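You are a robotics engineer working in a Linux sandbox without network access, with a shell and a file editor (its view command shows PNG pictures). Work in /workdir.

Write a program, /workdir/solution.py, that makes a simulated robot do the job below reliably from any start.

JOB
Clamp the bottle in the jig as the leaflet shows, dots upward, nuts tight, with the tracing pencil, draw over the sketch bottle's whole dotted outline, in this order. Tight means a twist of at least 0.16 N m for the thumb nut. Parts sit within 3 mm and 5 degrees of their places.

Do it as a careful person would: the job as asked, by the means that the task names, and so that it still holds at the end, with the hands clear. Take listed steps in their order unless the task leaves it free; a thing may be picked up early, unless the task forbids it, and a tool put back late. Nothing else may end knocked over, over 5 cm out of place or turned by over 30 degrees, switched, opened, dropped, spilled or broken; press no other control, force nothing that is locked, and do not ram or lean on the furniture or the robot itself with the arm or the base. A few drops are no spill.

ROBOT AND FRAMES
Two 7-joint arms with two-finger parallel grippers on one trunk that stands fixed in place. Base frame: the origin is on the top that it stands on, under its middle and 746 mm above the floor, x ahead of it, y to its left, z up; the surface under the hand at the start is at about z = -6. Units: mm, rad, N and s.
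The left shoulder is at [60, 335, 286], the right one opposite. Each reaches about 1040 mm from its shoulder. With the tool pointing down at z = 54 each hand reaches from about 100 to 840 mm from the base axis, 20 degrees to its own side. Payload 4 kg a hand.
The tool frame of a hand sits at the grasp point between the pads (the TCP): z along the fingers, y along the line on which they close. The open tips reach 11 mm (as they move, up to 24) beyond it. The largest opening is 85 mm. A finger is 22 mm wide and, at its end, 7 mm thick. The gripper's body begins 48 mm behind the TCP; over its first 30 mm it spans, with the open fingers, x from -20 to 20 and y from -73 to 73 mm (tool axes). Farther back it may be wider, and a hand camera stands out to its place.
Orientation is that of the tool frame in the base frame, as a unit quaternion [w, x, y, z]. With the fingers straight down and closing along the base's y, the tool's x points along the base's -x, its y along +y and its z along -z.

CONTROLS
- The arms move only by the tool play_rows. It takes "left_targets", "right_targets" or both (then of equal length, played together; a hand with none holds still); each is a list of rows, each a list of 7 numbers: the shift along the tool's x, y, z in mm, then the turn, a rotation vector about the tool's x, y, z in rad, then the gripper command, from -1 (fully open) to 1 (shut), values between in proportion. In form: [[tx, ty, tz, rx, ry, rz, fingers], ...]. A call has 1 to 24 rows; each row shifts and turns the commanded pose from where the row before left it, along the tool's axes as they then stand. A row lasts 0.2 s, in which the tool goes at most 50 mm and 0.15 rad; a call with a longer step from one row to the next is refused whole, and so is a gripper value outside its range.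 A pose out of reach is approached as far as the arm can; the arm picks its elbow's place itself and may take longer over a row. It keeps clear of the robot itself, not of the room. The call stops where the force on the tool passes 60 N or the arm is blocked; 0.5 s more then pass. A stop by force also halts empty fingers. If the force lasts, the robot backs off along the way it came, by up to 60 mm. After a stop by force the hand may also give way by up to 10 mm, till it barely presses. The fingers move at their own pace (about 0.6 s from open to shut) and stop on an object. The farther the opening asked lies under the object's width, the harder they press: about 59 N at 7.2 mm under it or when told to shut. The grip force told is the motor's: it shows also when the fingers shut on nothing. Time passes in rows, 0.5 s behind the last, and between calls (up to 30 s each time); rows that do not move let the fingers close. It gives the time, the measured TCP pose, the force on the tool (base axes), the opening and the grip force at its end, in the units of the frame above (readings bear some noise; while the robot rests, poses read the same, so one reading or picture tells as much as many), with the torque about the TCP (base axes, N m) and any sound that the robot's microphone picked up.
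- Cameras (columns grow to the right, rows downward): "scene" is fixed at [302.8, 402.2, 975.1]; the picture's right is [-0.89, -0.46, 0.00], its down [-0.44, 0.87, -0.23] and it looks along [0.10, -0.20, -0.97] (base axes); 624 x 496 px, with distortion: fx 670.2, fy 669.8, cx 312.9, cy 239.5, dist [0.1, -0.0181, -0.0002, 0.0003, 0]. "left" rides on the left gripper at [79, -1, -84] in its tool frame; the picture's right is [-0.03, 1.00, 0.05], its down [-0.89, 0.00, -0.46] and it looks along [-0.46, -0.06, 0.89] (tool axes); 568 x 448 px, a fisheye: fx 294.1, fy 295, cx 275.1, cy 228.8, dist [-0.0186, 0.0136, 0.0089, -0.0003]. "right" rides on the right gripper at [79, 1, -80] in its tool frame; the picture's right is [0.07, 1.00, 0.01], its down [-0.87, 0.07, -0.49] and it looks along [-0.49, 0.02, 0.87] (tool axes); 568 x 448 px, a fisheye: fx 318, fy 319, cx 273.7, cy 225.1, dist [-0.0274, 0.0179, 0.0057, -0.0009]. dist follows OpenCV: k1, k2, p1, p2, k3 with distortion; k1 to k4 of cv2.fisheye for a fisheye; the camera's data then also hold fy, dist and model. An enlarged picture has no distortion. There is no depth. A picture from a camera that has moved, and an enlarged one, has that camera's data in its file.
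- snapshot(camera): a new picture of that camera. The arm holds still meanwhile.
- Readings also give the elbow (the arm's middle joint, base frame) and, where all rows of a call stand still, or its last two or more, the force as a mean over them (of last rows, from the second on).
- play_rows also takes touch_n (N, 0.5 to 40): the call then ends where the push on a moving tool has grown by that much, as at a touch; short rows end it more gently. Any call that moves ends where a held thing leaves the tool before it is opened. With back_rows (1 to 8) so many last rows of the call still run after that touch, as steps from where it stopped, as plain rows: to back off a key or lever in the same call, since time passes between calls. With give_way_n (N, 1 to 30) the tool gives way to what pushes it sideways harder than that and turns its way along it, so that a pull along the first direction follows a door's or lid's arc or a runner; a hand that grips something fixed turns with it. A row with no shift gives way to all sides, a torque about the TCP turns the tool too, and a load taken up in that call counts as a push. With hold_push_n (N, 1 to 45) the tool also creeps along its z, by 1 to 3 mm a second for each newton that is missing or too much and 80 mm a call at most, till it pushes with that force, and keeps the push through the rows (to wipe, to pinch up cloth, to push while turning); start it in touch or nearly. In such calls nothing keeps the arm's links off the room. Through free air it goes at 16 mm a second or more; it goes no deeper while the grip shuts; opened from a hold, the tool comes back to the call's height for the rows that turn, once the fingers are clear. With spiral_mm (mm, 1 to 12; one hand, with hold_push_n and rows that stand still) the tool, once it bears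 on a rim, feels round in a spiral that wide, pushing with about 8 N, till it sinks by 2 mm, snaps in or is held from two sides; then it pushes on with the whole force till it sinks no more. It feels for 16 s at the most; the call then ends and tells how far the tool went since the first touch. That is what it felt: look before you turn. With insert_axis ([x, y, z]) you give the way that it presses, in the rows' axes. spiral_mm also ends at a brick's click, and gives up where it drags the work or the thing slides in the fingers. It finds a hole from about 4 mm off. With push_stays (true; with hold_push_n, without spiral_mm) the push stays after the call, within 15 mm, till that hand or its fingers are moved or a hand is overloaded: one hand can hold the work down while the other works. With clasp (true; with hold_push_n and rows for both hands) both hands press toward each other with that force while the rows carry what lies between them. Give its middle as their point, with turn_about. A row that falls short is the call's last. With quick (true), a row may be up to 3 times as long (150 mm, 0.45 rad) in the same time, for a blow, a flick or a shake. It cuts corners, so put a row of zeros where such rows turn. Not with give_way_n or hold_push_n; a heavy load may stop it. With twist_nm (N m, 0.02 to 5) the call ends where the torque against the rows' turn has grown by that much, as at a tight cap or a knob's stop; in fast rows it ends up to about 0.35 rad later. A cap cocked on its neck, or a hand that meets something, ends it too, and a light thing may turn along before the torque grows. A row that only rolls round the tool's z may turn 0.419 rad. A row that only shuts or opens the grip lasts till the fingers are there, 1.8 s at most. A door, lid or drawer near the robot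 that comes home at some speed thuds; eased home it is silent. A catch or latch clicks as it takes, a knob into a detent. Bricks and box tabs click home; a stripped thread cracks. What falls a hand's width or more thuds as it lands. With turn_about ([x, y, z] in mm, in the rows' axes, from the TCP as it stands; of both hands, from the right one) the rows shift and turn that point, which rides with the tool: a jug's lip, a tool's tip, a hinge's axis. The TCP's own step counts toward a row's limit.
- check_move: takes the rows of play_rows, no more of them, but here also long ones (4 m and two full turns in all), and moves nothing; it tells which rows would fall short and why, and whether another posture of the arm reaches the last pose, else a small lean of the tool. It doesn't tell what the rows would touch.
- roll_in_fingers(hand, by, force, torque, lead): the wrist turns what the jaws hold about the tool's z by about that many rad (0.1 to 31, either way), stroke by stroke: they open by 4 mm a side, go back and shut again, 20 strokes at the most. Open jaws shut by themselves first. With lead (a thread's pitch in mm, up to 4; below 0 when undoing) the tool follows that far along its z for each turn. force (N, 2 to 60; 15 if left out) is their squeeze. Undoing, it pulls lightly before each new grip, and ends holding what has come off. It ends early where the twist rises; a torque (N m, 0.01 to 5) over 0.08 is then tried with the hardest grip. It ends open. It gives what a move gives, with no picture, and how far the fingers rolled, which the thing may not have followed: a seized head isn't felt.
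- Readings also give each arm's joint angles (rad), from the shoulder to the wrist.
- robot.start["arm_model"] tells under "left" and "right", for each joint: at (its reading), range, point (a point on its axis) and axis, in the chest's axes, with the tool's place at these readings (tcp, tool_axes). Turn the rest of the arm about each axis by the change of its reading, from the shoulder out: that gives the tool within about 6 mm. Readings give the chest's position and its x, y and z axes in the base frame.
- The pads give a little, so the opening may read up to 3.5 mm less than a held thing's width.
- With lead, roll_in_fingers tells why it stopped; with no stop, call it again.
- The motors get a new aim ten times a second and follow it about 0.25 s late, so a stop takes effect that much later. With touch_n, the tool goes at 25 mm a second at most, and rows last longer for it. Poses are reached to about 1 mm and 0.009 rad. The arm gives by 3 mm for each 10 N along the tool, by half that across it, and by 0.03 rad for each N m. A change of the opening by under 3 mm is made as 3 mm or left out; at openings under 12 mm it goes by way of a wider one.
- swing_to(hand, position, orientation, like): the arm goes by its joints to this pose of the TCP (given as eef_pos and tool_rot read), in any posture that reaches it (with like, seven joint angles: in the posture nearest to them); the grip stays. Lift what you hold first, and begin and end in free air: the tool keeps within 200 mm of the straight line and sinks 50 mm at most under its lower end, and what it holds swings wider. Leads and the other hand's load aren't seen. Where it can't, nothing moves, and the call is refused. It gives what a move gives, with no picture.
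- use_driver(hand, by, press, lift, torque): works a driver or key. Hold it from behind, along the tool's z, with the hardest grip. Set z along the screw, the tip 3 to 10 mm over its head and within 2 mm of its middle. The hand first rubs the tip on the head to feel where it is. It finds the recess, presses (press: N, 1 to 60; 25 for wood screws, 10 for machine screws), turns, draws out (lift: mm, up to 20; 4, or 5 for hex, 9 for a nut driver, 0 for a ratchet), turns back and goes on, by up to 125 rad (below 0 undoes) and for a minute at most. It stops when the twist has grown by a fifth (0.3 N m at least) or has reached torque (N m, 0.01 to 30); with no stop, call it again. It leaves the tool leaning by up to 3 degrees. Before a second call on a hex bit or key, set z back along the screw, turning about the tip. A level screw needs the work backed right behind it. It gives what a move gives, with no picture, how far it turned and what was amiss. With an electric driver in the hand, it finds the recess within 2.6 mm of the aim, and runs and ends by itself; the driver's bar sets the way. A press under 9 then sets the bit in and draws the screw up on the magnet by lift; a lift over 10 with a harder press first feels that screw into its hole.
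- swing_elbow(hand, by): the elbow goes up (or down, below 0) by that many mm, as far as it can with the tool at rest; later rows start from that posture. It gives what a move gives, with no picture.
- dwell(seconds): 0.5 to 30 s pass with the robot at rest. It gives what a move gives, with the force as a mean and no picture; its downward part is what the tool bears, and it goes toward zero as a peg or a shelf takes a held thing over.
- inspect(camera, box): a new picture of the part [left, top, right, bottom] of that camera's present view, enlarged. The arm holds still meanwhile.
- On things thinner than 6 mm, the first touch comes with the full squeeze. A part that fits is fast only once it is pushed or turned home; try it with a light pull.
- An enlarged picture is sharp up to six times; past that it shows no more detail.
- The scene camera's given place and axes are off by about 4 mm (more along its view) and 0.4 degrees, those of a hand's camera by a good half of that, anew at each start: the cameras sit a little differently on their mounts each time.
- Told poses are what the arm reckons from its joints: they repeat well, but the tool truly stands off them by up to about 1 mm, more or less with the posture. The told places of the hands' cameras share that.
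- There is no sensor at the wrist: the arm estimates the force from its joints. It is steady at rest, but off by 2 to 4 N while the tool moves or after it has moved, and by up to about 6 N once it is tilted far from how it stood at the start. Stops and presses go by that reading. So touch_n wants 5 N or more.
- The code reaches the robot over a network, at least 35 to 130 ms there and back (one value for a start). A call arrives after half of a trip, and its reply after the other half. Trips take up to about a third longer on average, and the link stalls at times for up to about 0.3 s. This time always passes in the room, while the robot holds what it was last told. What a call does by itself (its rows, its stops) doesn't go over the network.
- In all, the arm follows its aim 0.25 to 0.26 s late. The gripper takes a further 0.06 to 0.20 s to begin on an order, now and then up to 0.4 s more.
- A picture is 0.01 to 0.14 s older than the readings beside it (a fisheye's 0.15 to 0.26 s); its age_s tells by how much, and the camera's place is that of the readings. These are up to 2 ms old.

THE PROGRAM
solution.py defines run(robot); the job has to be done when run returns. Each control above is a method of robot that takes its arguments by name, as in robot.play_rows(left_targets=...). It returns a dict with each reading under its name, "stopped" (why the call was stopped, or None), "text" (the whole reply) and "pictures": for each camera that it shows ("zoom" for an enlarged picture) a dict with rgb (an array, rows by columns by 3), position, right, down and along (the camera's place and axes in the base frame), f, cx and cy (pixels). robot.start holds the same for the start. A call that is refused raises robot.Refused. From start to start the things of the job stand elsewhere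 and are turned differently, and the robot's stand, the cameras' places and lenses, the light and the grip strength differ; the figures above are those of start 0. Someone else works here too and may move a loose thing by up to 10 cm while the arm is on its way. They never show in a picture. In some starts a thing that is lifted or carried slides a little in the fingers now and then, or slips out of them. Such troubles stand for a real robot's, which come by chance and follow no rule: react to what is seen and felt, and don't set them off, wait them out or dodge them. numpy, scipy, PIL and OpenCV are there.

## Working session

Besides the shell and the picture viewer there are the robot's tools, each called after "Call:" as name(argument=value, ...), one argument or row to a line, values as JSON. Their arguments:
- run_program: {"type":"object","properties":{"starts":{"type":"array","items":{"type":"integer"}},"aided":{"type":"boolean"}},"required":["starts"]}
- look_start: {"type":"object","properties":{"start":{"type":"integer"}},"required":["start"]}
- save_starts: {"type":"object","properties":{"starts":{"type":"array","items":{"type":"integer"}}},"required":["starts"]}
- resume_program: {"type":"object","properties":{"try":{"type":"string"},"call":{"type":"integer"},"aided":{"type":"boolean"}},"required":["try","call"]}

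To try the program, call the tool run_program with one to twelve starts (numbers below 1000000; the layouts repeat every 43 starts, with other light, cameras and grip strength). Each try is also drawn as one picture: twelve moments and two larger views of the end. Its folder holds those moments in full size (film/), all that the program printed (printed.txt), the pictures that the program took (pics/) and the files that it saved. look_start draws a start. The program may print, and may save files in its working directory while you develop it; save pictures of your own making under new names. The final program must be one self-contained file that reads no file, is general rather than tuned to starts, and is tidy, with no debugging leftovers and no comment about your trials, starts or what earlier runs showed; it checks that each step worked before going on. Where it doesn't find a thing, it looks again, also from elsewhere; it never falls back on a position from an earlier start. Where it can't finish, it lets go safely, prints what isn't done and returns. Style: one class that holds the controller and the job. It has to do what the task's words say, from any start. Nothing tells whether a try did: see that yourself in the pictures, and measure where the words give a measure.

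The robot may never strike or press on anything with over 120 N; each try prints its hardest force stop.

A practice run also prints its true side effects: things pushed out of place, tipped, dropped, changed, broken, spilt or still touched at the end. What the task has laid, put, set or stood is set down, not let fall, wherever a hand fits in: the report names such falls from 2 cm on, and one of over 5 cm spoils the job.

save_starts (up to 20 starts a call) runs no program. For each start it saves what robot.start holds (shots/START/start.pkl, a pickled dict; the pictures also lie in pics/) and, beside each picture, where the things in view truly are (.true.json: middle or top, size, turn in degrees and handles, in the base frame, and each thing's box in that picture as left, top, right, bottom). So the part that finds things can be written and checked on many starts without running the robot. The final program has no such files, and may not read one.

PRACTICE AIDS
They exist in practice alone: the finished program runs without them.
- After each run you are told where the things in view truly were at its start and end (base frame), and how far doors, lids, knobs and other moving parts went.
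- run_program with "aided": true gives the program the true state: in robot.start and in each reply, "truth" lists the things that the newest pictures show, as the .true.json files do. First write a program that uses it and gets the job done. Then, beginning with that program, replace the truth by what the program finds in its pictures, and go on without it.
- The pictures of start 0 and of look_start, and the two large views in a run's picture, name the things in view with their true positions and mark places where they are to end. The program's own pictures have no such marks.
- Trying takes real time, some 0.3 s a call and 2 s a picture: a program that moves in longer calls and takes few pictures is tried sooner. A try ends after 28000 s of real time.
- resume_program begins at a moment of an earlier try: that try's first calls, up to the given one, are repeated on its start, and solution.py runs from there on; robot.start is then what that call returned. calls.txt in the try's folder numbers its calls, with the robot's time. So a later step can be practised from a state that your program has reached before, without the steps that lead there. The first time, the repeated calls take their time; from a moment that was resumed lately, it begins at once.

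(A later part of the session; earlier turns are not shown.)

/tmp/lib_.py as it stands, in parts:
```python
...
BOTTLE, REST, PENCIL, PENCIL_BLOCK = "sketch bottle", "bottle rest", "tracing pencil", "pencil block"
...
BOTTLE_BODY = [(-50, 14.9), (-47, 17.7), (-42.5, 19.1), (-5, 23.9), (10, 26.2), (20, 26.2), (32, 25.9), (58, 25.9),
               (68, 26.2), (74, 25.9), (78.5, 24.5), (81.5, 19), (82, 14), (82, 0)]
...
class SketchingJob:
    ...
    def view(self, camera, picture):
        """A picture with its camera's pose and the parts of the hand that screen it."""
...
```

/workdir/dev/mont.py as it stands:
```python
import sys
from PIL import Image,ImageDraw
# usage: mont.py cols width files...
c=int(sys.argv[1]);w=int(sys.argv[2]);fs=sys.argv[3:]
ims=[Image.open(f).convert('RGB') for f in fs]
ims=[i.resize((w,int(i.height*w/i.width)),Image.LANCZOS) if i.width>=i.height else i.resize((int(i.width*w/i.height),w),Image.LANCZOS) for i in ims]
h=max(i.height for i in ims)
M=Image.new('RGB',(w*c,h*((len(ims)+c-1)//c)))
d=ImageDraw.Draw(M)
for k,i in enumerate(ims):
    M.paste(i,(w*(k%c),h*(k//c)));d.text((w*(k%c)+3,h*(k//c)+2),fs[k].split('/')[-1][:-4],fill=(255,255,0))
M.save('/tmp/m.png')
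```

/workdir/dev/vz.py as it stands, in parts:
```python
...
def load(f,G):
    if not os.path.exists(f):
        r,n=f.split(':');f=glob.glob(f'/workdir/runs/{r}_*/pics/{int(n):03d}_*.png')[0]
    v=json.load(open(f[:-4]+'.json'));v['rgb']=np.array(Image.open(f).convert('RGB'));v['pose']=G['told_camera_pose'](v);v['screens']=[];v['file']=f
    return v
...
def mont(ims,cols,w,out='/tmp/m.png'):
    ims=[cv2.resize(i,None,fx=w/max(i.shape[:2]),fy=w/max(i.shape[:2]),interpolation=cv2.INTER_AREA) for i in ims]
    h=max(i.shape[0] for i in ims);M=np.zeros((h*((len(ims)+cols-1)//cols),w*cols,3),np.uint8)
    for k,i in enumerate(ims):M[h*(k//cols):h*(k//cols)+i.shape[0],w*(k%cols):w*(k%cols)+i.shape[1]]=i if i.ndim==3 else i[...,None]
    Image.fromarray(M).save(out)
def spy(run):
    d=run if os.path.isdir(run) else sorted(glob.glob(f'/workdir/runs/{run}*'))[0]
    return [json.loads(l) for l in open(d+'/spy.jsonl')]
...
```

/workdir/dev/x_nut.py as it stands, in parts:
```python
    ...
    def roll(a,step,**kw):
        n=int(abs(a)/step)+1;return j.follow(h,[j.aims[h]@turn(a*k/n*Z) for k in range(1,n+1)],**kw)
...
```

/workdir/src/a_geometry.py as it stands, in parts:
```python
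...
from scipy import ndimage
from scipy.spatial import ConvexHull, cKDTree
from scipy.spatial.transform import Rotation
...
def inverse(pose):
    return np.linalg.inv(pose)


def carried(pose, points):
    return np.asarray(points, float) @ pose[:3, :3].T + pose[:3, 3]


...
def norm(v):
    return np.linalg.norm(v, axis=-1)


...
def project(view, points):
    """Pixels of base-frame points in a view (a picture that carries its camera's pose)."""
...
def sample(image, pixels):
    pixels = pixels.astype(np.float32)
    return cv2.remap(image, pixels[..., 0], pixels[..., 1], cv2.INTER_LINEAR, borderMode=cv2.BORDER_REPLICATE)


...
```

```bash
cd /workdir/dev && cat show.py rel.py | head -60; python3 - <<'E'
import json,numpy as np
L=[json.loads(l) for l in open('/workdir/runs/026_start3/spy.jsonl')]
for d in L:
    if 'r' in d and 440<=d['n']<=520 and 'right_wrist_force' in d['r']:
        r=d['r'];kw=d['kw'];rows=kw.get('left_targets')
        if rows and abs(sum(x[5] for x in rows))>0.01 or d['call']=='dwell':
            print(d['n'],d['call'][:4],'%5.2f'%(sum(x[5] for x in rows) if rows else 0),r['left_opening'],r['left_torque'][2],r['right_wrist_force'],(r['stopped'] or '')[:20])
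E
```

```text
import sys,json,glob,os,numpy as np
# show.py rundir [from to] [-n notes only] [-j joints]
a=[x for x in sys.argv[1:] if not x.startswith('-')]
d=a[0] if os.path.isdir(a[0]) else sorted(glob.glob('/workdir/runs/'+a[0]+'*'))[-1]
lo,hi=(int(a[1]),int(a[2])) if len(a)>2 else (0,1e9)
std={'stopped','time','truth','taken','file','chest position','chest axes','arm_model','text'}
f=lambda v,n=1:'['+','.join(f'{x:.{n}f}' for x in v)+']'
for l in open(d+'/spy.jsonl'):
    e=json.loads(l)
    if not lo<=e['n']<=hi:continue
    if 'note' in e:print(e['n'],'#',e['note']);continue
    r=e['r'];kw=e['kw']
    ex={k:v for k,v in r.items() if k not in std and not k.startswith(('left_','right_')) and 'joints allow' not in k}
    if '-n' in sys.argv and (e['call']=='check_move' or not r.get('refused')):continue
    if e['call'] in('inspect','snapshot') and not r.get('refused'):
        if '-p' in sys.argv:print(e['n'],r.get('file'),kw['camera'])
        continue
    h=kw.get('hand') or ('left' if 'left_targets' in kw else 'right' if 'right_targets' in kw else None) or globals().get('h') or 'left'
    s=f"{e['n']} {e['call'][:6]} {h[0]} "+' '.join(f'{k}={v}' for k,v in kw.items() if k not in('hand','left_targets','right_targets','orientation','like','position'))
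    if h+'_eef_pos' in r:
        s+=f" t{r['time']} {f(r[h+'_eef_pos'])} F{f(r[h+'_wrist_force'])} o{r[h+'_opening']}/{r[h+'_finger_force']:.0f}"
        if '-j' in sys.argv:s+=' q'+f(r[h+'_joint angles'],2)
        if '-t' in sys.argv:s+=' T'+f(r[h+'_torque'],2)
        if '-q' in sys.argv:s+=' '+f(r[h+'_tool_rot'],3)
    if r.get('stopped'):s+=' STOP:'+str(r['stopped'])
    if ex:s+=' '+str(ex)
    print(s)
import sys;sys.path.insert(0,'/workdir/dev')
from vz import *
# rel.py RUN : truth of parts in the jig frame, whenever it changes
last=None;shown=-99;step=int(sys.argv[2]) if sys.argv[2:] else 15
for e in spy(sys.argv[1]):
    T=e.get('r',{}).get('truth')
    if not T:continue
    J=[t for t in T if t['name']=='jig base']
    if not J:continue
    J=J[0];a=np.radians(J['yaw']);R=np.array([[np.cos(a),np.sin(a)],[-np.sin(a),np.cos(a)]]);s=f"J{J['centre'][:2]} {J['yaw']:.0f}"
    for t in T:
        p=R@(np.array(t['centre'][:2])-J['centre'][:2])
        if t is not J and abs(p[0])<100 and abs(p[1])<50:s+=f" | {t['name'].split()[-1][:3] if 'chock' not in t['name'] else t['name'][:3]} {p[0]:.0f},{p[1]:.0f},{t['centre'][2]-J['foot_top_z'][0]:.0f} {(t['yaw']-J['yaw'])%360:.0f}"+(f" t{t['tilt']}" if t['tilt'] else '')
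    if s!=last and e["n"]>=shown+step:print(e["n"],s);shown=e["n"]
    last=s
print("end",s)
441 play  2.40 23.8 0.35 [1.6, -0.6, 0.4] stopped in row 19 (l
443 play -1.93 36.4 -0.03 [1.5, -0.6, 0.5] 
445 play  0.03 23.0 0.19 [1.5, -0.6, 0.3] 
446 dwel  0.00 23.0 0.21 [1.5, -0.5, 0.4] 
447 play  0.03 23.0 0.5 [1.6, -0.6, 0.4] 
448 dwel  0.00 23.0 0.13 [1.5, -0.7, 0.5] 
449 play  0.03 23.0 0.27 [1.6, -0.7, 0.5] 
450 dwel  0.00 23.0 0.3 [1.5, -0.6, 0.4] 
451 play  0.03 23.0 0.61 [1.5, -0.7, 0.4] 
452 dwel  0.00 23.0 -0.07 [1.5, -0.8, 0.3] 
454 dwel  0.00 36.0 -0.1 [1.5, -0.7, 0.4] 
456 play  2.28 23.0 -0.31 [1.5, -0.8, 0.4] stopped in row 3 (le
458 play -0.19 36.0 0.04 [1.5, -0.8, 0.3] 
460 play  0.03 24.1 0.47 [1.6, -0.8, 0.3] 
461 dwel  0.00 23.8 0.11 [1.5, -0.8, 0.4] 
462 play  0.03 23.8 0.61 [1.5, -0.8, 0.3] 
463 dwel  0.00 23.8 0.36 [1.5, -0.7, 0.4] 
464 play  0.03 23.8 0.52 [1.5, -0.8, 0.3] 
465 dwel  0.00 23.8 0.16 [1.6, -0.8, 0.3] 
466 play  0.03 23.8 0.47 [1.5, -0.8, 0.3] 
467 dwel  0.00 23.8 -0.04 [1.5, -0.8, 0.2] 
469 dwel  0.00 36.0 0.04 [1.5, -0.7, 0.3] 
471 play  2.28 23.0 -0.38 [1.5, -0.7, 0.2] stopped in row 2 (le
473 play -0.14 36.0 0.04 [1.5, -0.7, 0.3] 
475 play  0.03 23.8 0.37 [1.5, -0.8, 0.3] 
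476 dwel  0.00 23.8 0.03 [1.5, -0.7, 0.2] 
477 play  0.03 23.8 0.56 [1.5, -0.7, 0.3] 
478 dwel  0.00 23.8 0.16 [1.5, -0.7, 0.3] 
479 play  0.03 23.8 0.61 [1.5, -0.7, 0.2] 
480 dwel  0.00 23.8 0.3 [1.5, -0.8, 0.2] 
481 play  0.03 23.8 0.38 [1.4, -0.8, 0.2] 
482 dwel  0.00 23.8 -0.07 [1.4, -0.8, 0.3] 
484 dwel  0.00 36.0 -0.01 [1.4, -0.8, 0.2] 
486 play  2.28 23.0 -0.42 [1.4, -0.8, 0.3] stopped in row 2 (le
488 play -0.14 36.0 -0.03 [1.4, -0.8, 0.2] 
490 play  0.03 24.1 0.44 [1.4, -0.8, 0.1] 
491 dwel  0.00 23.8 0.08 [1.4, -0.9, 0.2] 
492 play  0.03 23.8 0.34 [1.4, -0.9, 0.2] 
493 dwel  0.00 23.8 0.02 [1.4, -0.9, 0.2] 
494 play  0.03 23.8 0.51 [1.4, -0.9, 0.1] 
495 dwel  0.00 23.8 0.12 [1.4, -0.9, 0.2] 
496 play  0.03 23.8 0.51 [1.5, -0.9, 0.2] 
497 dwel  0.00 23.8 0.23 [1.4, -0.9, 0.2] 
499 dwel  0.00 36.0 0.04 [1.5, -0.8, 0.3] 
501 play  2.28 23.0 -0.45 [1.4, -0.8, 0.3] stopped in row 2 (le
503 play -0.15 36.0 -0.08 [1.5, -0.9, 0.2] 
505 play  0.03 24.1 0.5 [1.4, -0.9, 0.2] 
506 dwel  0.00 24.1 0.35 [1.5, -0.9, 0.2] 
507 play  0.03 23.8 0.39 [1.5, -0.9, 0.2] 
508 dwel  0.00 23.8 0.2 [1.5, -1.0, 0.2] 
509 play  0.03 23.8 0.41 [1.5, -0.9, 0.2] 
510 dwel  0.00 23.8 0.14 [1.5, -1.0, 0.2] 
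511 play  0.03 23.8 0.42 [1.4, -1.0, 0.2] 
512 dwel  0.00 23.8 -0.01 [1.4, -1.0, 0.2] 
514 dwel  0.00 36.0 0.08 [1.4, -1.0, 0.2] 
516 play  2.28 23.0 -0.07 [1.4, -0.9, 0.3] stopped in row 2 (le
518 play -0.13 36.0 0.02 [1.4, -1.0, 0.3] 
520 play  0.03 24.1 0.23 [1.3, -0.9, 0.3] 
```

```bash
cd /workdir/dev && python3 - <<'E'
import json,numpy as np
L=[json.loads(l) for l in open('/workdir/runs/026_start3/spy.jsonl')]
for d in L:
    if 'r' in d and 330<=d['n']<=611 and 'right_wrist_force' in d['r']:
        r=d['r'];kw=d['kw'];rows=kw.get('left_targets')
        if rows and sum(x[5] for x in rows)>1:
            J=[t for t in r.get('truth',[]) if t['name']=='jig base']
            print(d['n'],'%5.2f'%(sum(x[5] for x in rows) if rows else 0),r['left_opening'],r['left_torque'],r['left_wrist_force'],r['right_wrist_force'],(r['stopped'] or '')[:20],J and (J[0]['centre'],J[0]['yaw']))
print([d['r'].get('stopped') for d in L if d['n']==441 and 'r' in d])
print([d for d in L if 'note' in d and d['note'].startswith('screw')])
E
python3 rel.py 026_start3 40 | tail -8 | cut -c1-220; grep -l roll_in /workdir/runs/*/spy.jsonl
```

```text
381  2.40 23.8 [0.1, 0.17, 0.18] [2.4, 6.2, 4.4] [1.5, -0.6, 0.6]  ([269.0, -247.0, 41.0], -90.0)
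385  2.40 23.0 [0.04, 0.31, 0.06] [2.4, 6.6, 4.2] [1.6, -0.6, 0.6]  ([269.0, -247.0, 41.0], -90.0)
389  2.40 23.8 [0.03, -0.23, 0.09] [2.2, 5.8, 2.2] [1.5, -0.7, 0.4]  ([268.0, -249.0, 41.0], -90.0)
393  2.40 23.8 [0.04, 0.18, 0.02] [1.4, 4.8, 3.7] [1.6, -0.5, 0.4]  ([268.0, -249.0, 41.0], -90.0)
397  2.40 23.8 [-0.05, 0.04, 0.03] [-0.4, 4.8, 0.7] [1.5, -0.6, 0.5]  ([268.0, -249.0, 41.0], -90.0)
401  2.40 23.8 [0.45, 0.43, -0.05] [1.3, 4.3, 4.3] [1.5, -0.5, 0.5]  ([268.0, -249.0, 41.0], -89.0)
405  2.40 23.0 [0.24, -0.09, 0.16] [-2.2, 3.2, 0.5] [1.6, -0.6, 0.4]  ([267.0, -249.0, 41.0], -89.0)
409  2.40 24.1 [-0.03, -0.01, -0.01] [-6.0, 0.4, 2.9] [1.7, -0.5, 0.4]  ([267.0, -249.0, 41.0], -89.0)
413  2.40 23.0 [0.0, 0.14, 0.1] [-7.6, -1.0, 4.1] [1.7, -0.5, 0.4]  ([267.0, -247.0, 41.0], -90.0)
417  2.40 23.8 [0.2, -0.12, 0.05] [-6.8, 0.6, -0.5] [1.5, -0.5, 0.4]  ([269.0, -245.0, 41.0], -91.0)
421  2.40 23.8 [0.23, -0.07, -0.05] [-2.4, 6.7, 3.5] [1.6, -0.5, 0.4]  ([269.0, -245.0, 41.0], -91.0)
425  2.40 23.0 [-0.15, 0.1, 0.09] [0.5, 7.2, -0.3] [1.5, -0.5, 0.4]  ([269.0, -247.0, 41.0], -91.0)
429  2.40 24.1 [0.24, -0.26, 0.02] [2.1, 7.2, 3.6] [1.5, -0.5, 0.4]  ([269.0, -249.0, 41.0], -91.0)
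433  2.40 23.8 [0.26, 0.06, 0.16] [2.6, 2.8, 2.7] [1.5, -0.5, 0.5]  ([269.0, -249.0, 41.0], -91.0)
437  2.40 23.8 [0.48, -0.01, 0.0] [3.8, 1.4, 0.5] [1.6, -0.5, 0.5]  ([268.0, -249.0, 41.0], -90.0)
441  2.40 23.8 [0.05, 0.03, 0.35] [0.1, -0.6, 0.6] [1.6, -0.6, 0.4] stopped in row 19 (l ([268.0, -249.0, 41.0], -90.0)
456  2.28 23.0 [-0.19, -0.13, -0.31] [-1.4, 2.6, 2.4] [1.5, -0.8, 0.4] stopped in row 3 (le ([267.0, -248.0, 41.0], -91.0)
471  2.28 23.0 [0.36, 0.0, -0.38] [0.8, 1.5, 0.0] [1.5, -0.7, 0.2] stopped in row 2 (le ([267.0, -248.0, 41.0], -91.0)
486  2.28 23.0 [-0.38, 0.0, -0.42] [-0.5, 2.3, 2.2] [1.4, -0.8, 0.3] stopped in row 2 (le ([267.0, -248.0, 41.0], -91.0)
501  2.28 23.0 [-0.49, 0.03, -0.45] [1.0, 1.2, 1.2] [1.4, -0.8, 0.3] stopped in row 2 (le ([266.0, -248.0, 41.0], -91.0)
516  2.28 23.0 [0.69, 0.24, -0.07] [1.2, -0.3, 2.8] [1.4, -0.9, 0.3] stopped in row 2 (le ([266.0, -249.0, 41.0], -92.0)
531  2.28 23.0 [0.56, -0.08, 0.03] [-1.0, -0.7, 1.1] [1.3, -0.8, 0.3] stopped in row 2 (le ([265.0, -248.0, 41.0], -92.0)
546  2.28 23.0 [0.32, -0.33, -0.39] [-0.4, -1.4, 0.2] [1.4, -0.9, 0.1] stopped in row 2 (le ([264.0, -248.0, 41.0], -92.0)
561  2.28 23.0 [-0.62, -0.13, -0.47] [0.4, 1.2, -0.5] [1.5, -0.8, 0.2] stopped in row 2 (le ([264.0, -248.0, 41.0], -92.0)
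576  2.28 23.0 [-0.42, -0.19, -0.33] [0.1, 1.6, -1.2] [1.5, -0.8, 0.1] stopped in row 2 (le ([264.0, -248.0, 41.0], -92.0)
591  2.28 23.0 [-0.13, -0.03, -0.17] [-0.8, 3.3, 1.4] [1.5, -0.8, 0.3] stopped in row 2 (le ([264.0, -248.0, 41.0], -92.0)
['stopped in row 19 (left hand): the torque grew by the amount asked; the commanded pose is now the measured one']
[{'n': 264, 'note': 'screw right 7.999999999999999 5 [-141.62  -47.33   32.51]'}, {'n': 350, 'note': 'screw left 25.0 9 [137.73  47.    31.2 ]'}]
341 J[269.0, -247.0] -90 | bel 44,-0,35 0 | nec -65,0,40 180 | bot 1,-0,59 90 t90 | bar -65,0,72 359 | nut -65,37,96 217 | nut -65,-37,97 0
381 J[269.0, -247.0] -90 | bel 45,-0,35 0 | nec -65,0,40 180 | bot 1,-0,59 90 t90 | bar -65,0,72 359 | nut -65,37,96 216 | nut -65,-37,96 222
421 J[269.0, -245.0] -91 | bel 44,-0,35 0 | nec -65,-0,40 180 | bot 0,0,59 90 t90 | bar -65,-0,72 0 | nut -65,37,96 216 | nut -65,-36,92 287
467 J[267.0, -248.0] -91 | bel 44,-0,35 0 | nec -66,-0,40 180 | bot 0,0,59 90 t90 | bar -65,-0,72 0 | nut -66,37,96 216 | nut -65,-37,91 333
507 J[266.0, -248.0] -91 | bel 44,-0,35 0 | nec -65,-0,40 180 | bot 0,0,59 90 t90 | bar -64,1,72 0 | nut -65,38,96 216 | nut -65,-36,91 333
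550 J[264.0, -248.0] -92 | bel 45,1,35 0 | nec -65,-0,40 180 | bot 1,0,59 90 t90 | bar -64,-0,72 0 | nut -64,37,96 217 | nut -65,-36,91 334
591 J[264.0, -248.0] -92 | bel 45,-0,35 0 | nec -65,-0,40 180 | bot 0,0,59 90 t90 | bar -64,-0,72 0 | nut -64,37,96 217 | nut -65,-37,91 335
end J[264.0, -248.0] -92 | bel 44,-0,35 0 | nec -65,-0,40 180 | bot 0,0,59 90 t90 | bar -64,-0,72 0 | nut -64,37,96 216 | nut -65,-37,91 333
/workdir/runs/018_start8/spy.jsonl
/workdir/runs/019_start8/spy.jsonl
/workdir/runs/020_start8/spy.jsonl
```

```bash
cd /workdir/dev && python3 - <<'E'
import json,numpy as np
from scipy.spatial.transform import Rotation as R
L=[json.loads(l) for l in open('/workdir/runs/026_start3/spy.jsonl')]
for d in L:
    if 'r' in d and 436<=d['n']<=474 and 'right_wrist_force' in d['r']:
        r=d['r'];kw=d['kw'];rows=kw.get('left_targets')
        M=R.from_quat(np.roll(r['left_tool_rot'],-1)).as_matrix()
        J=[t for t in r.get('truth',[]) if t['name']=='jig base']
        N=[t['yaw'] for t in r.get('truth',[]) if t['name']=='thumb nut']
        print(d['n'],d['call'][:4],r['time'],'%5.2f'%(sum(x[5] for x in rows) if rows else 0),'yaw %.3f'%np.arctan2(M[1,0],M[0,0]),r['left_opening'],r['left_finger_force'],r['left_torque'][2],J and (J[0]['centre'],J[0]['yaw']),N)
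print([t for t in r['truth'] if t['name'] in('thumb nut','jig base')])
E
ls /workdir/runs/026_start3; python3 show.py 019_start8 -t | grep -i roll | cut -c1-400 | head -8
```

```text
436 play 723.7  0.00 yaw -0.034 23.8 80.8 0.13 ([269.0, -249.0, 41.0], -91.0) [126.0, 141.0]
437 play 728.9  2.40 yaw -2.428 23.8 80.7 0.0 ([268.0, -249.0, 41.0], -90.0) [127.0, 4.0]
438 play 730.4  0.00 yaw -2.430 36.0 0.0 0.02 ([268.0, -249.0, 41.0], -90.0) [127.0, 4.0]
439 play 734.6 -2.40 yaw -0.032 36.0 0.0 0.14 ([268.0, -249.0, 41.0], -90.0) [127.0, 4.0]
440 play 735.8  0.00 yaw -0.034 23.8 81.2 0.16 ([268.0, -249.0, 41.0], -90.0) [127.0, 4.0]
441 play 741.0  2.40 yaw -1.961 23.8 80.8 0.35 ([268.0, -249.0, 41.0], -90.0) [127.0, -106.0]
442 play 742.0  0.00 yaw -1.958 36.4 0.0 0.07 ([268.0, -249.0, 41.0], -90.0) [127.0, -106.0]
443 play 745.6 -1.93 yaw -0.022 36.4 0.0 -0.03 ([268.0, -249.0, 41.0], -90.0) [127.0, -106.0]
444 play 746.8  0.00 yaw -0.024 23.0 80.9 0.0 ([268.0, -249.0, 41.0], -90.0) [127.0, -106.0]
445 play 747.7  0.03 yaw -0.042 23.0 80.8 0.19 ([267.0, -248.0, 41.0], -90.0) [126.0, -107.0]
446 dwel 748.8  0.00 yaw -0.046 23.0 80.9 0.21 ([267.0, -248.0, 41.0], -90.0) [126.0, -107.0]
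447 play 749.6  0.03 yaw -0.074 23.0 80.2 0.5 ([267.0, -248.0, 41.0], -91.0) [126.0, -108.0]
448 dwel 750.8  0.00 yaw -0.080 23.0 81.0 0.13 ([267.0, -248.0, 41.0], -91.0) [126.0, -109.0]
449 play 751.6  0.03 yaw -0.102 23.0 81.0 0.27 ([267.0, -248.0, 41.0], -91.0) [126.0, -110.0]
450 dwel 752.7  0.00 yaw -0.110 23.0 81.0 0.3 ([267.0, -248.0, 41.0], -91.0) [126.0, -110.0]
451 play 753.5  0.03 yaw -0.134 23.0 80.6 0.61 ([267.0, -248.0, 41.0], -91.0) [126.0, -111.0]
452 dwel 754.7  0.00 yaw -0.140 23.0 80.6 -0.07 ([267.0, -248.0, 41.0], -91.0) [126.0, -112.0]
453 play 755.7  0.00 yaw -0.140 36.0 0.0 -0.1 ([267.0, -248.0, 41.0], -91.0) [126.0, -112.0]
454 dwel 756.8  0.00 yaw -0.140 36.0 0.0 -0.1 ([267.0, -248.0, 41.0], -91.0) [126.0, -112.0]
455 play 758.0  0.00 yaw -0.140 23.0 80.8 -0.02 ([267.0, -248.0, 41.0], -91.0) [126.0, -112.0]
456 play 759.1  2.28 yaw -0.224 23.0 80.6 -0.31 ([267.0, -248.0, 41.0], -91.0) [125.0, -117.0]
457 play 760.1  0.00 yaw -0.212 36.0 0.1 0.06 ([267.0, -248.0, 41.0], -91.0) [125.0, -116.0]
458 play 761.1 -0.19 yaw -0.018 36.0 0.1 0.04 ([267.0, -248.0, 41.0], -91.0) [125.0, -116.0]
459 play 762.3  0.00 yaw -0.018 24.1 80.3 0.04 ([267.0, -248.0, 41.0], -91.0) [125.0, -116.0]
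460 play 763.2  0.03 yaw -0.026 24.1 80.9 0.47 ([267.0, -248.0, 41.0], -91.0) [125.0, -117.0]
461 dwel 764.3  0.00 yaw -0.038 23.8 80.6 0.11 ([267.0, -248.0, 41.0], -91.0) [125.0, -117.0]
462 play 765.1  0.03 yaw -0.060 23.8 80.7 0.61 ([267.0, -248.0, 41.0], -91.0) [125.0, -117.0]
463 dwel 766.2  0.00 yaw -0.072 23.8 80.2 0.36 ([267.0, -248.0, 41.0], -91.0) [125.0, -117.0]
464 play 767.0  0.03 yaw -0.088 23.8 80.8 0.52 ([267.0, -248.0, 41.0], -91.0) [125.0, -117.0]
465 dwel 768.1  0.00 yaw -0.102 23.8 80.9 0.16 ([267.0, -248.0, 41.0], -91.0) [125.0, -117.0]
466 play 769.0  0.03 yaw -0.120 23.8 80.4 0.47 ([267.0, -248.0, 41.0], -91.0) [125.0, -117.0]
467 dwel 770.1  0.00 yaw -0.132 23.8 80.9 -0.04 ([267.0, -248.0, 41.0], -91.0) [125.0, -118.0]
468 play 771.1  0.00 yaw -0.134 36.0 0.0 0.05 ([267.0, -248.0, 41.0], -91.0) [126.0, -118.0]
469 dwel 772.2  0.00 yaw -0.134 36.0 0.0 0.04 ([267.0, -248.0, 41.0], -91.0) [126.0, -118.0]
470 play 773.5  0.00 yaw -0.136 23.8 81.0 -0.12 ([267.0, -248.0, 41.0], -91.0) [126.0, -117.0]
471 play 774.4  2.28 yaw -0.166 23.0 80.8 -0.38 ([267.0, -248.0, 41.0], -91.0) [126.0, -116.0]
472 play 775.4  0.00 yaw -0.156 36.0 0.1 -0.13 ([267.0, -248.0, 41.0], -91.0) [126.0, -116.0]
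473 play 776.3 -0.14 yaw -0.020 36.0 0.1 0.04 ([267.0, -248.0, 41.0], -91.0) [126.0, -116.0]
474 play 777.5  0.00 yaw -0.022 24.1 81.0 -0.05 ([267.0, -248.0, 41.0], -91.0) [126.0, -116.0]
[{'name': 'jig base', 'centre': [267.0, -248.0, 41.0], 'size': [230.0, 120.0, 100.0], 'yaw': -91.0, 'tilt': 0, 'foot_top_z': [-9.0, 91.0]}, {'name': 'thumb nut', 'centre': [305.0, -184.0, 87.0], 'size': [24.0, 24.0, 14.0], 'yaw': 126.0, 'tilt': 0, 'foot_top_z': [80.0, 94.0]}, {'name': 'thumb nut', 'centre': [231.0, -182.0, 82.0], 'size': [24.0, 24.0, 14.0], 'yaw': -116.0, 'tilt': 0, 'foot_top_z': [75.0, 89.0]}]
calls.txt
film
film.png
nuts.pkl
pics
printed.txt
solution.py
spy.jsonl
tight.pkl
2 roll_i r by=31.0 lead=1.0 force=15 torque=0.22 t440.1 [445.2,-248.2,111.6] F[0.8,1.3,0.0] o35.7/0 T[-0.15,0.07,-0.01] {'fingers rolled': 16.057, 'strokes': 6}
```

```bash
cd /workdir/dev && for r in 018_start8 020_start8; do python3 show.py $r -t -j | grep -B1 -i roll_i | cut -c1-330 | head -14; done; grep -i -A3 "roll_in" /workdir/runs/020_start8/calls.txt | head
```

```text
200 # touch [-65.57  36.81  92.32]
201 roll_i r by=6.0 lead=1.0 force=15 torque=0.2 t312.2 [449.5,-251.9,115.1] F[1.4,1.8,2.0] o35.7/0 q[0.17,0.46,-0.02,1.97,0.01,0.70,-0.66] T[-0.35,0.26,-0.05] {'fingers rolled': 6.004, 'strokes': 4}
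--
strokes: 4
203 roll_i r by=6.0 lead=1.0 force=15 torque=0.2 t335.5 [448.1,-251.9,114.1] F[0.8,0.9,1.1] o35.7/0 q[0.82,0.59,0.91,2.00,-0.64,0.84,-2.87] T[-0.03,0.14,0.01] {'fingers rolled': 6.004, 'strokes': 3}
--
strokes: 3
205 roll_i r by=6.0 lead=1.0 force=15 torque=0.2 t366.1 [447.6,-252.1,113.8] F[1.1,1.7,1.0] o35.7/0 q[0.80,0.56,0.85,2.00,-0.59,0.81,-2.66] T[-0.19,0.11,-0.04] {'fingers rolled': 6.004, 'strokes': 3}
1 dwell l seconds=0.5 t367.3 [266.2,71.7,247.4] F[0.8,1.5,0.2] o34.0/0 q[0.90,0.13,0.00,1.93,0.01,1.09,0.01] T[-0.27,0.17,-0.02]
2 roll_i r by=31.0 lead=1.0 force=15 torque=0.22 t440.1 [445.0,-248.4,111.5] F[0.8,1.3,0.0] o35.7/0 q[0.91,0.64,1.02,2.02,-0.72,0.87,-2.90] T[-0.15,0.07,-0.01] {'fingers rolled': 16.057, 'strokes': 6}
--
3 # [('jig', [373.0, -271.0, 48.0], -133.0), ('thu', [445.0, -249.0, 90.0], 164.0)]
4 roll_i r by=31.0 lead=1.0 force=15 torque=0.22 t512.9 [444.6,-246.9,110.1] F[1.6,-0.2,1.4] o36.0/0 q[0.57,0.49,0.48,2.00,-0.34,0.71,-1.34] T[0.10,0.24,-0.08] {'fingers rolled': 10.629, 'strokes': 8}
--
5 # [('jig', [463.0, -321.0, 48.0], -46.0), ('thu', [445.0, -248.0, 89.0], -124.0)]
6 roll_i r by=31.0 lead=1.0 force=15 torque=0.22 t566.0 [445.3,-247.1,110.8] F[0.6,0.3,0.5] o35.7/0 q[0.36,0.46,0.20,1.99,-0.12,0.68,-0.59] T[-0.04,0.18,-0.13] STOP:the twist at the wrist rose to the torque asked for {'fingers rolled': 5.323, 'strokes': 8}
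201 312.2 s roll_in_fingers
202 312.3 s inspect
203 335.5 s roll_in_fingers
204 335.6 s inspect
205 366.1 s roll_in_fingers
206 366.2 s inspect
207 367.3 s dwell
208 440.1 s roll_in_fingers
209 440.2 s snapshot
210 512.9 s roll_in_fingers
```

```bash
cd /workdir/dev && cat vz.py; python3 show.py 026_start3 -p -n | grep -B1 "bottle" | head -30
```

```text
import json,glob,os,sys,numpy as np,cv2
from PIL import Image
def lib(*names):
    g={};t=''.join(open(f).read() for f in sorted(glob.glob('/workdir/src/*.py')) if not names or os.path.basename(f)[0] in names)
    f=f'/tmp/lib_{"".join(names)}.py';open(f,'w').write(t);exec(compile(t,f,'exec'),g)
    return g
def load(f,G):
    if not os.path.exists(f):
        r,n=f.split(':');f=glob.glob(f'/workdir/runs/{r}_*/pics/{int(n):03d}_*.png')[0]
    v=json.load(open(f[:-4]+'.json'));v['rgb']=np.array(Image.open(f).convert('RGB'));v['pose']=G['told_camera_pose'](v);v['screens']=[];v['file']=f
    return v
def overlay(G,v,items,others=(),k=1):
    im=cv2.resize(v['rgb'],None,fx=k,fy=k,interpolation=cv2.INTER_CUBIC)
    for shape,pose in items:
        eye=v['pose'][:3,3];P,_=G['outline'](shape,G['carried'](np.linalg.inv(pose),eye));P=G['carried'](pose,P)
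        P=P[~G['hidden'](P,eye,[(shape['solids'],pose),*v['screens'],*others])]
        for u in G['project'](v,P):
            if abs(u).max()<5000: cv2.circle(im,(int(((u[0]+.5)*k-.5)*16),int(((u[1]+.5)*k-.5)*16)),16,(0,255,0),-1,cv2.LINE_AA,4)
    return im
def mont(ims,cols,w,out='/tmp/m.png'):
    ims=[cv2.resize(i,None,fx=w/max(i.shape[:2]),fy=w/max(i.shape[:2]),interpolation=cv2.INTER_AREA) for i in ims]
    h=max(i.shape[0] for i in ims);M=np.zeros((h*((len(ims)+cols-1)//cols),w*cols,3),np.uint8)
    for k,i in enumerate(ims):M[h*(k//cols):h*(k//cols)+i.shape[0],w*(k%cols):w*(k%cols)+i.shape[1]]=i if i.ndim==3 else i[...,None]
    Image.fromarray(M).save(out)
def spy(run):
    d=run if os.path.isdir(run) else sorted(glob.glob(f'/workdir/runs/{run}*'))[0]
    return [json.loads(l) for l in open(d+'/spy.jsonl')]
def toolpose(run,n,h):
    from scipy.spatial.transform import Rotation
    last=None
    for e in spy(run):
        r=e.get('r',{})
        if h+'_eef_pos' in r:last=r
        if r.get('file','').startswith(f'pics/{n:03d}_'):break
    q=last[h+'_tool_rot'];T=np.eye(4);T[:3,3]=last[h+'_eef_pos'];T[:3,:3]=Rotation.from_quat(q[1:]+q[:1]).as_matrix();return T,last[h+'_opening']
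def survey(d,G,tags=None):
    import pickle
    out=[]
    for tag,v in pickle.load(open(d+'/views.pkl','rb')):
        if tags and tag not in tags:continue
        v['rgb']=np.array(Image.open(d+'/'+v['file']).convert('RGB'));v['tag']=tag
        v['screens']=[(G['hand_solids'](85)[:7],v['tool'])] if 'tool' in v else []
        out.append(v)
    return out
88 # sight neck chock 0.89 [0.46 0.05 0.26] [-0.42 -0.29  0.06]
88 # plan sketch bottle 22.0 right 20
97 # sight sketch bottle 0.93 [0.39 0.51 0.26] [-0.    0.    0.45]
99 # sight sketch bottle 0.94 [-0.02  0.   -0.  ] [ 0.    0.   -0.02]
--
112 # sight jig base 0.92 [-0.02  0.06 -0.25] [ 0.    0.   -0.04]
113 # in hand sketch bottle [0.88, 0.87] [ 0.16 -0.53 -0.44] [0.02 1.09 0.23]
116 # in hand sketch bottle [0.94, 0.95] [ 0.05 -0.28  0.71] [ 0.01 -1.28 -0.37]
120 # left 0.881181545177661 [ 0.2  -0.01 61.31] [-2.4  1.7  0.3]
124 # sight sketch bottle 0.95 [-0.22  0.24  1.08] [ 0.    0.34 -0.02]
```

```bash
cd /workdir/dev && python3 show.py 026_start3 95 126 -p | grep pics; for r in 026_start0 025_start8; do python3 show.py $r -p | grep -B1 "sight sketch bottle" | grep pics | tail -1; done; ls /workdir/runs | tail -12
```

```text
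97 pics/119_zoom.png right
99 pics/121_zoom.png right
110 pics/134_zoom.png right
112 pics/136_zoom.png right
113 pics/137_zoom.png right
116 pics/141_zoom.png right
124 pics/150_zoom.png right
137 pics/162_zoom.png right
018_start8
019_start8
020_start8
021_start8
022_start8
023_start8
024_start8
025_start8
026_start0
026_start21
026_start3
026_start9
```

```bash
cd /workdir/dev && python3 mont.py 2 560 ../runs/026_start3/pics/150_zoom.png ../runs/026_start0/pics/162_zoom.png ../runs/026_start3/pics/141_zoom.png ../runs/009_*/pics/099_*.png
```

```text
(no output)
```

View /tmp/m.png

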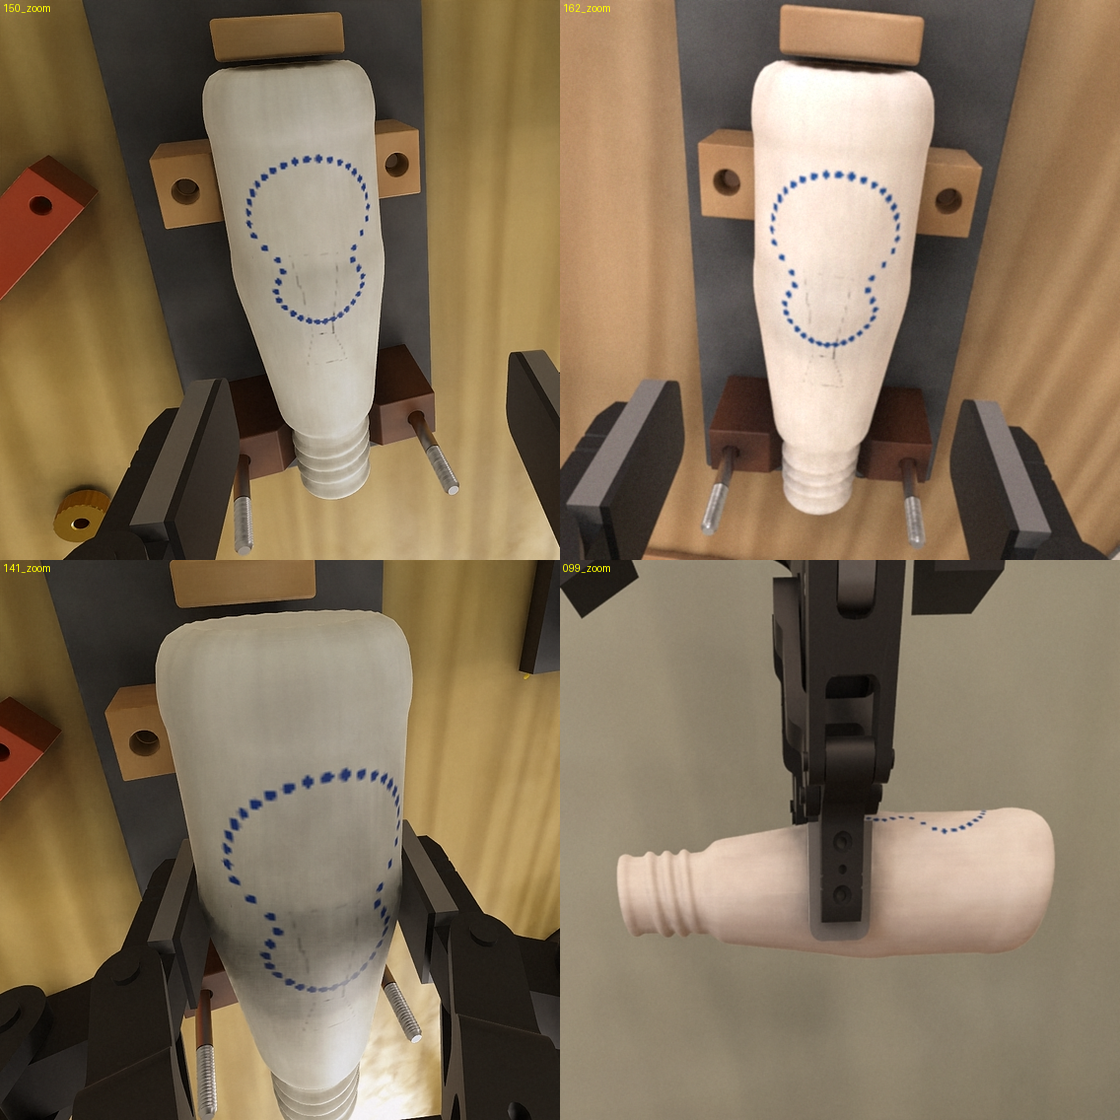

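```bash
cd /workdir && cat > src/d1_dots.py <<'E'


# ---------------------------------------------------------------- the dotted outline

def bottle_radius(x):
    return np.interp(x, *np.transpose(BOTTLE_BODY[:-2]))


def on_bottle(spots):
    """Points in the bottle's frame for spots on its unrolled skin: mm along it, and mm round it from its top."""
    along, angle = spots[..., 0], spots[..., 1] / BELLY_RADIUS
    return np.stack([along, bottle_radius(along) * np.sin(angle), bottle_radius(along) * np.cos(angle)], -1)


def unrolled(view, pose):
    """The bottle's upper side, unrolled over SKIN_GRID: its colours as shares of its own white."""
    image = sample(view["rgb"].astype(np.float32), project(view, carried(pose, on_bottle(SKIN_GRID))))
    image = cv2.GaussianBlur(image, (0, 0), 0.2 / SKIN_STEP) + 10
    return image / (cv2.medianBlur((image - 10).astype(np.uint8), int(3 / SKIN_STEP) * 2 + 1) + 10.0)


def blue_dots(skin):
    """The spots of the blue dots on an unrolled skin."""
    blue = cv2.GaussianBlur((skin[..., 2] - skin[..., 0]) * (skin[..., 0] < 0.8), (0, 0), 0.4 / SKIN_STEP)
    peaks = (blue == ndimage.maximum_filter(blue, int(2.4 / SKIN_STEP))) & (blue > max(0.06, 0.25 * blue.max()))
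    return SKIN_GRID[peaks]


def closed_loop(spots):
    """The largest chain of spots, in the order of the shortest way round it."""
    apart = norm(spots[:, None] - spots)
    labels = connected_components(apart < 7)[1]
    order, rest = [], list(np.flatnonzero(labels == np.bincount(labels).argmax()))
    while rest:
        order.append(rest.pop(apart[order[-1], rest].argmin() if order else 0))
    for _, (i, k) in itertools.product(range(5), itertools.combinations(range(len(order)), 2)):
        a, b, c, d = order[i - 1], order[i], order[k - 1], order[k]
        if apart[a, c] + apart[b, d] < apart[a, b] + apart[c, d] - 1e-6:
            order[i:k] = order[i:k][::-1]
    return spots[order]
E
python3 - <<'E'
import re
s=open('/workdir/src/a_geometry.py').read()
s=s.replace("from scipy.spatial import","from scipy.sparse.csgraph import connected_components\nfrom scipy.spatial import")
open('/workdir/src/a_geometry.py','w').write(s)
s=open('/workdir/src/d1_dots.py').read()
s=s.replace("outline\n\ndef bottle_radius",'''outline

BELLY_RADIUS, SKIN_STEP = 26.0, 0.15
SKIN_GRID = np.stack(np.meshgrid(np.arange(-25, 72, SKIN_STEP), np.arange(-32, 32, SKIN_STEP)), -1)


def bottle_radius''')
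open('/workdir/src/d1_dots.py','w').write(s)
E
cd dev; cat > t.py <<'E'
from offplan import *
import matplotlib
E
python3 -c "import matplotlib" ; cat > t.py <<'E'
from offplan import *
ims=[]
for run,n in(('026_start3',150),('026_start0',162)):
    st=pickle.load(open(f'/workdir/runs/{run}/nuts.pkl','rb'));v=load(glob.glob(f'/workdir/runs/{run}/pics/{n}_zoom.png')[0],G)
    v['pose']=v['pose']@inverse(st['arms']['right']['mount'])@st['mounts']['right']
    sk=unrolled(v,st['poses'][BOTTLE]);d=closed_loop(blue_dots(sk))
    im=(sk*220).clip(0,255).astype(np.uint8).copy()
    cv2.polylines(im,[((d-SKIN_GRID[0,0])/SKIN_STEP).round().astype(np.int32)],True,(255,0,0),1);ims.append(im)
    print(len(d),d.min(0),d.max(0),norm(d-np.roll(d,1,0)).round(1))
print(d.round(1).tolist())
mont(ims,2,640)
E
python3 t.py
```

```text
44 [  3.35 -21.5 ] [57.2  21.25] [4.  3.8 3.5 3.6 3.6 3.3 3.5 3.4 3.5 3.6 3.5 3.4 3.6 3.6 3.3 3.5 3.5 3.6 3.8 3.9 5.1 5.5 3.9 4.1 3.8 3.2 3.  3.3 3.  3.  2.7 2.7 2.7 2.8 2.8 3.1 3.2 3.2 3.1 3.8 4.4 3.9 5.5 5.1]
44 [  5.   -18.05] [55.55 21.25] [3.6 3.5 3.2 3.2 3.3 3.  3.1 3.1 3.4 3.3 3.2 3.4 3.4 3.2 3.3 3.3 3.4 3.3 3.6 3.7 4.9 5.1 3.8 4.  3.7 2.9 2.7 3.3 2.7 2.8 2.7 2.4 2.6 2.5 2.7 3.  3.  3.  2.9 3.4 3.9 3.7 5.1 4.6]
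[[37.8, -18.1], [41.3, -17.8], [44.3, -16.7], [47.1, -15.4], [49.7, -13.3], [51.8, -11.2], [53.3, -8.5], [54.5, -5.6], [55.2, -2.3], [55.5, 1.0], [55.2, 4.1], [54.3, 7.4], [53.1, 10.6], [51.3, 13.3], [49.2, 15.8], [46.7, 17.9], [43.8, 19.7], [40.7, 20.6], [37.1, 21.2], [33.5, 20.2], [30.0, 16.7], [26.6, 13.0], [23.0, 11.8], [19.5, 13.7], [16.1, 15.1], [13.2, 14.5], [11.0, 13.0], [8.7, 10.6], [7.1, 8.5], [5.9, 5.9], [5.1, 3.4], [5.0, 1.0], [5.3, -1.6], [6.0, -4.0], [7.5, -6.2], [9.3, -8.6], [11.4, -10.7], [14.0, -12.4], [16.8, -12.8], [20.0, -11.6], [23.4, -9.8], [27.0, -10.7], [30.8, -14.2], [34.4, -17.0]]Traceback (most recent call last):
  File "<string>", line 1, in <module>
    import matplotlib
ModuleNotFoundError: No module named 'matplotlib'
```

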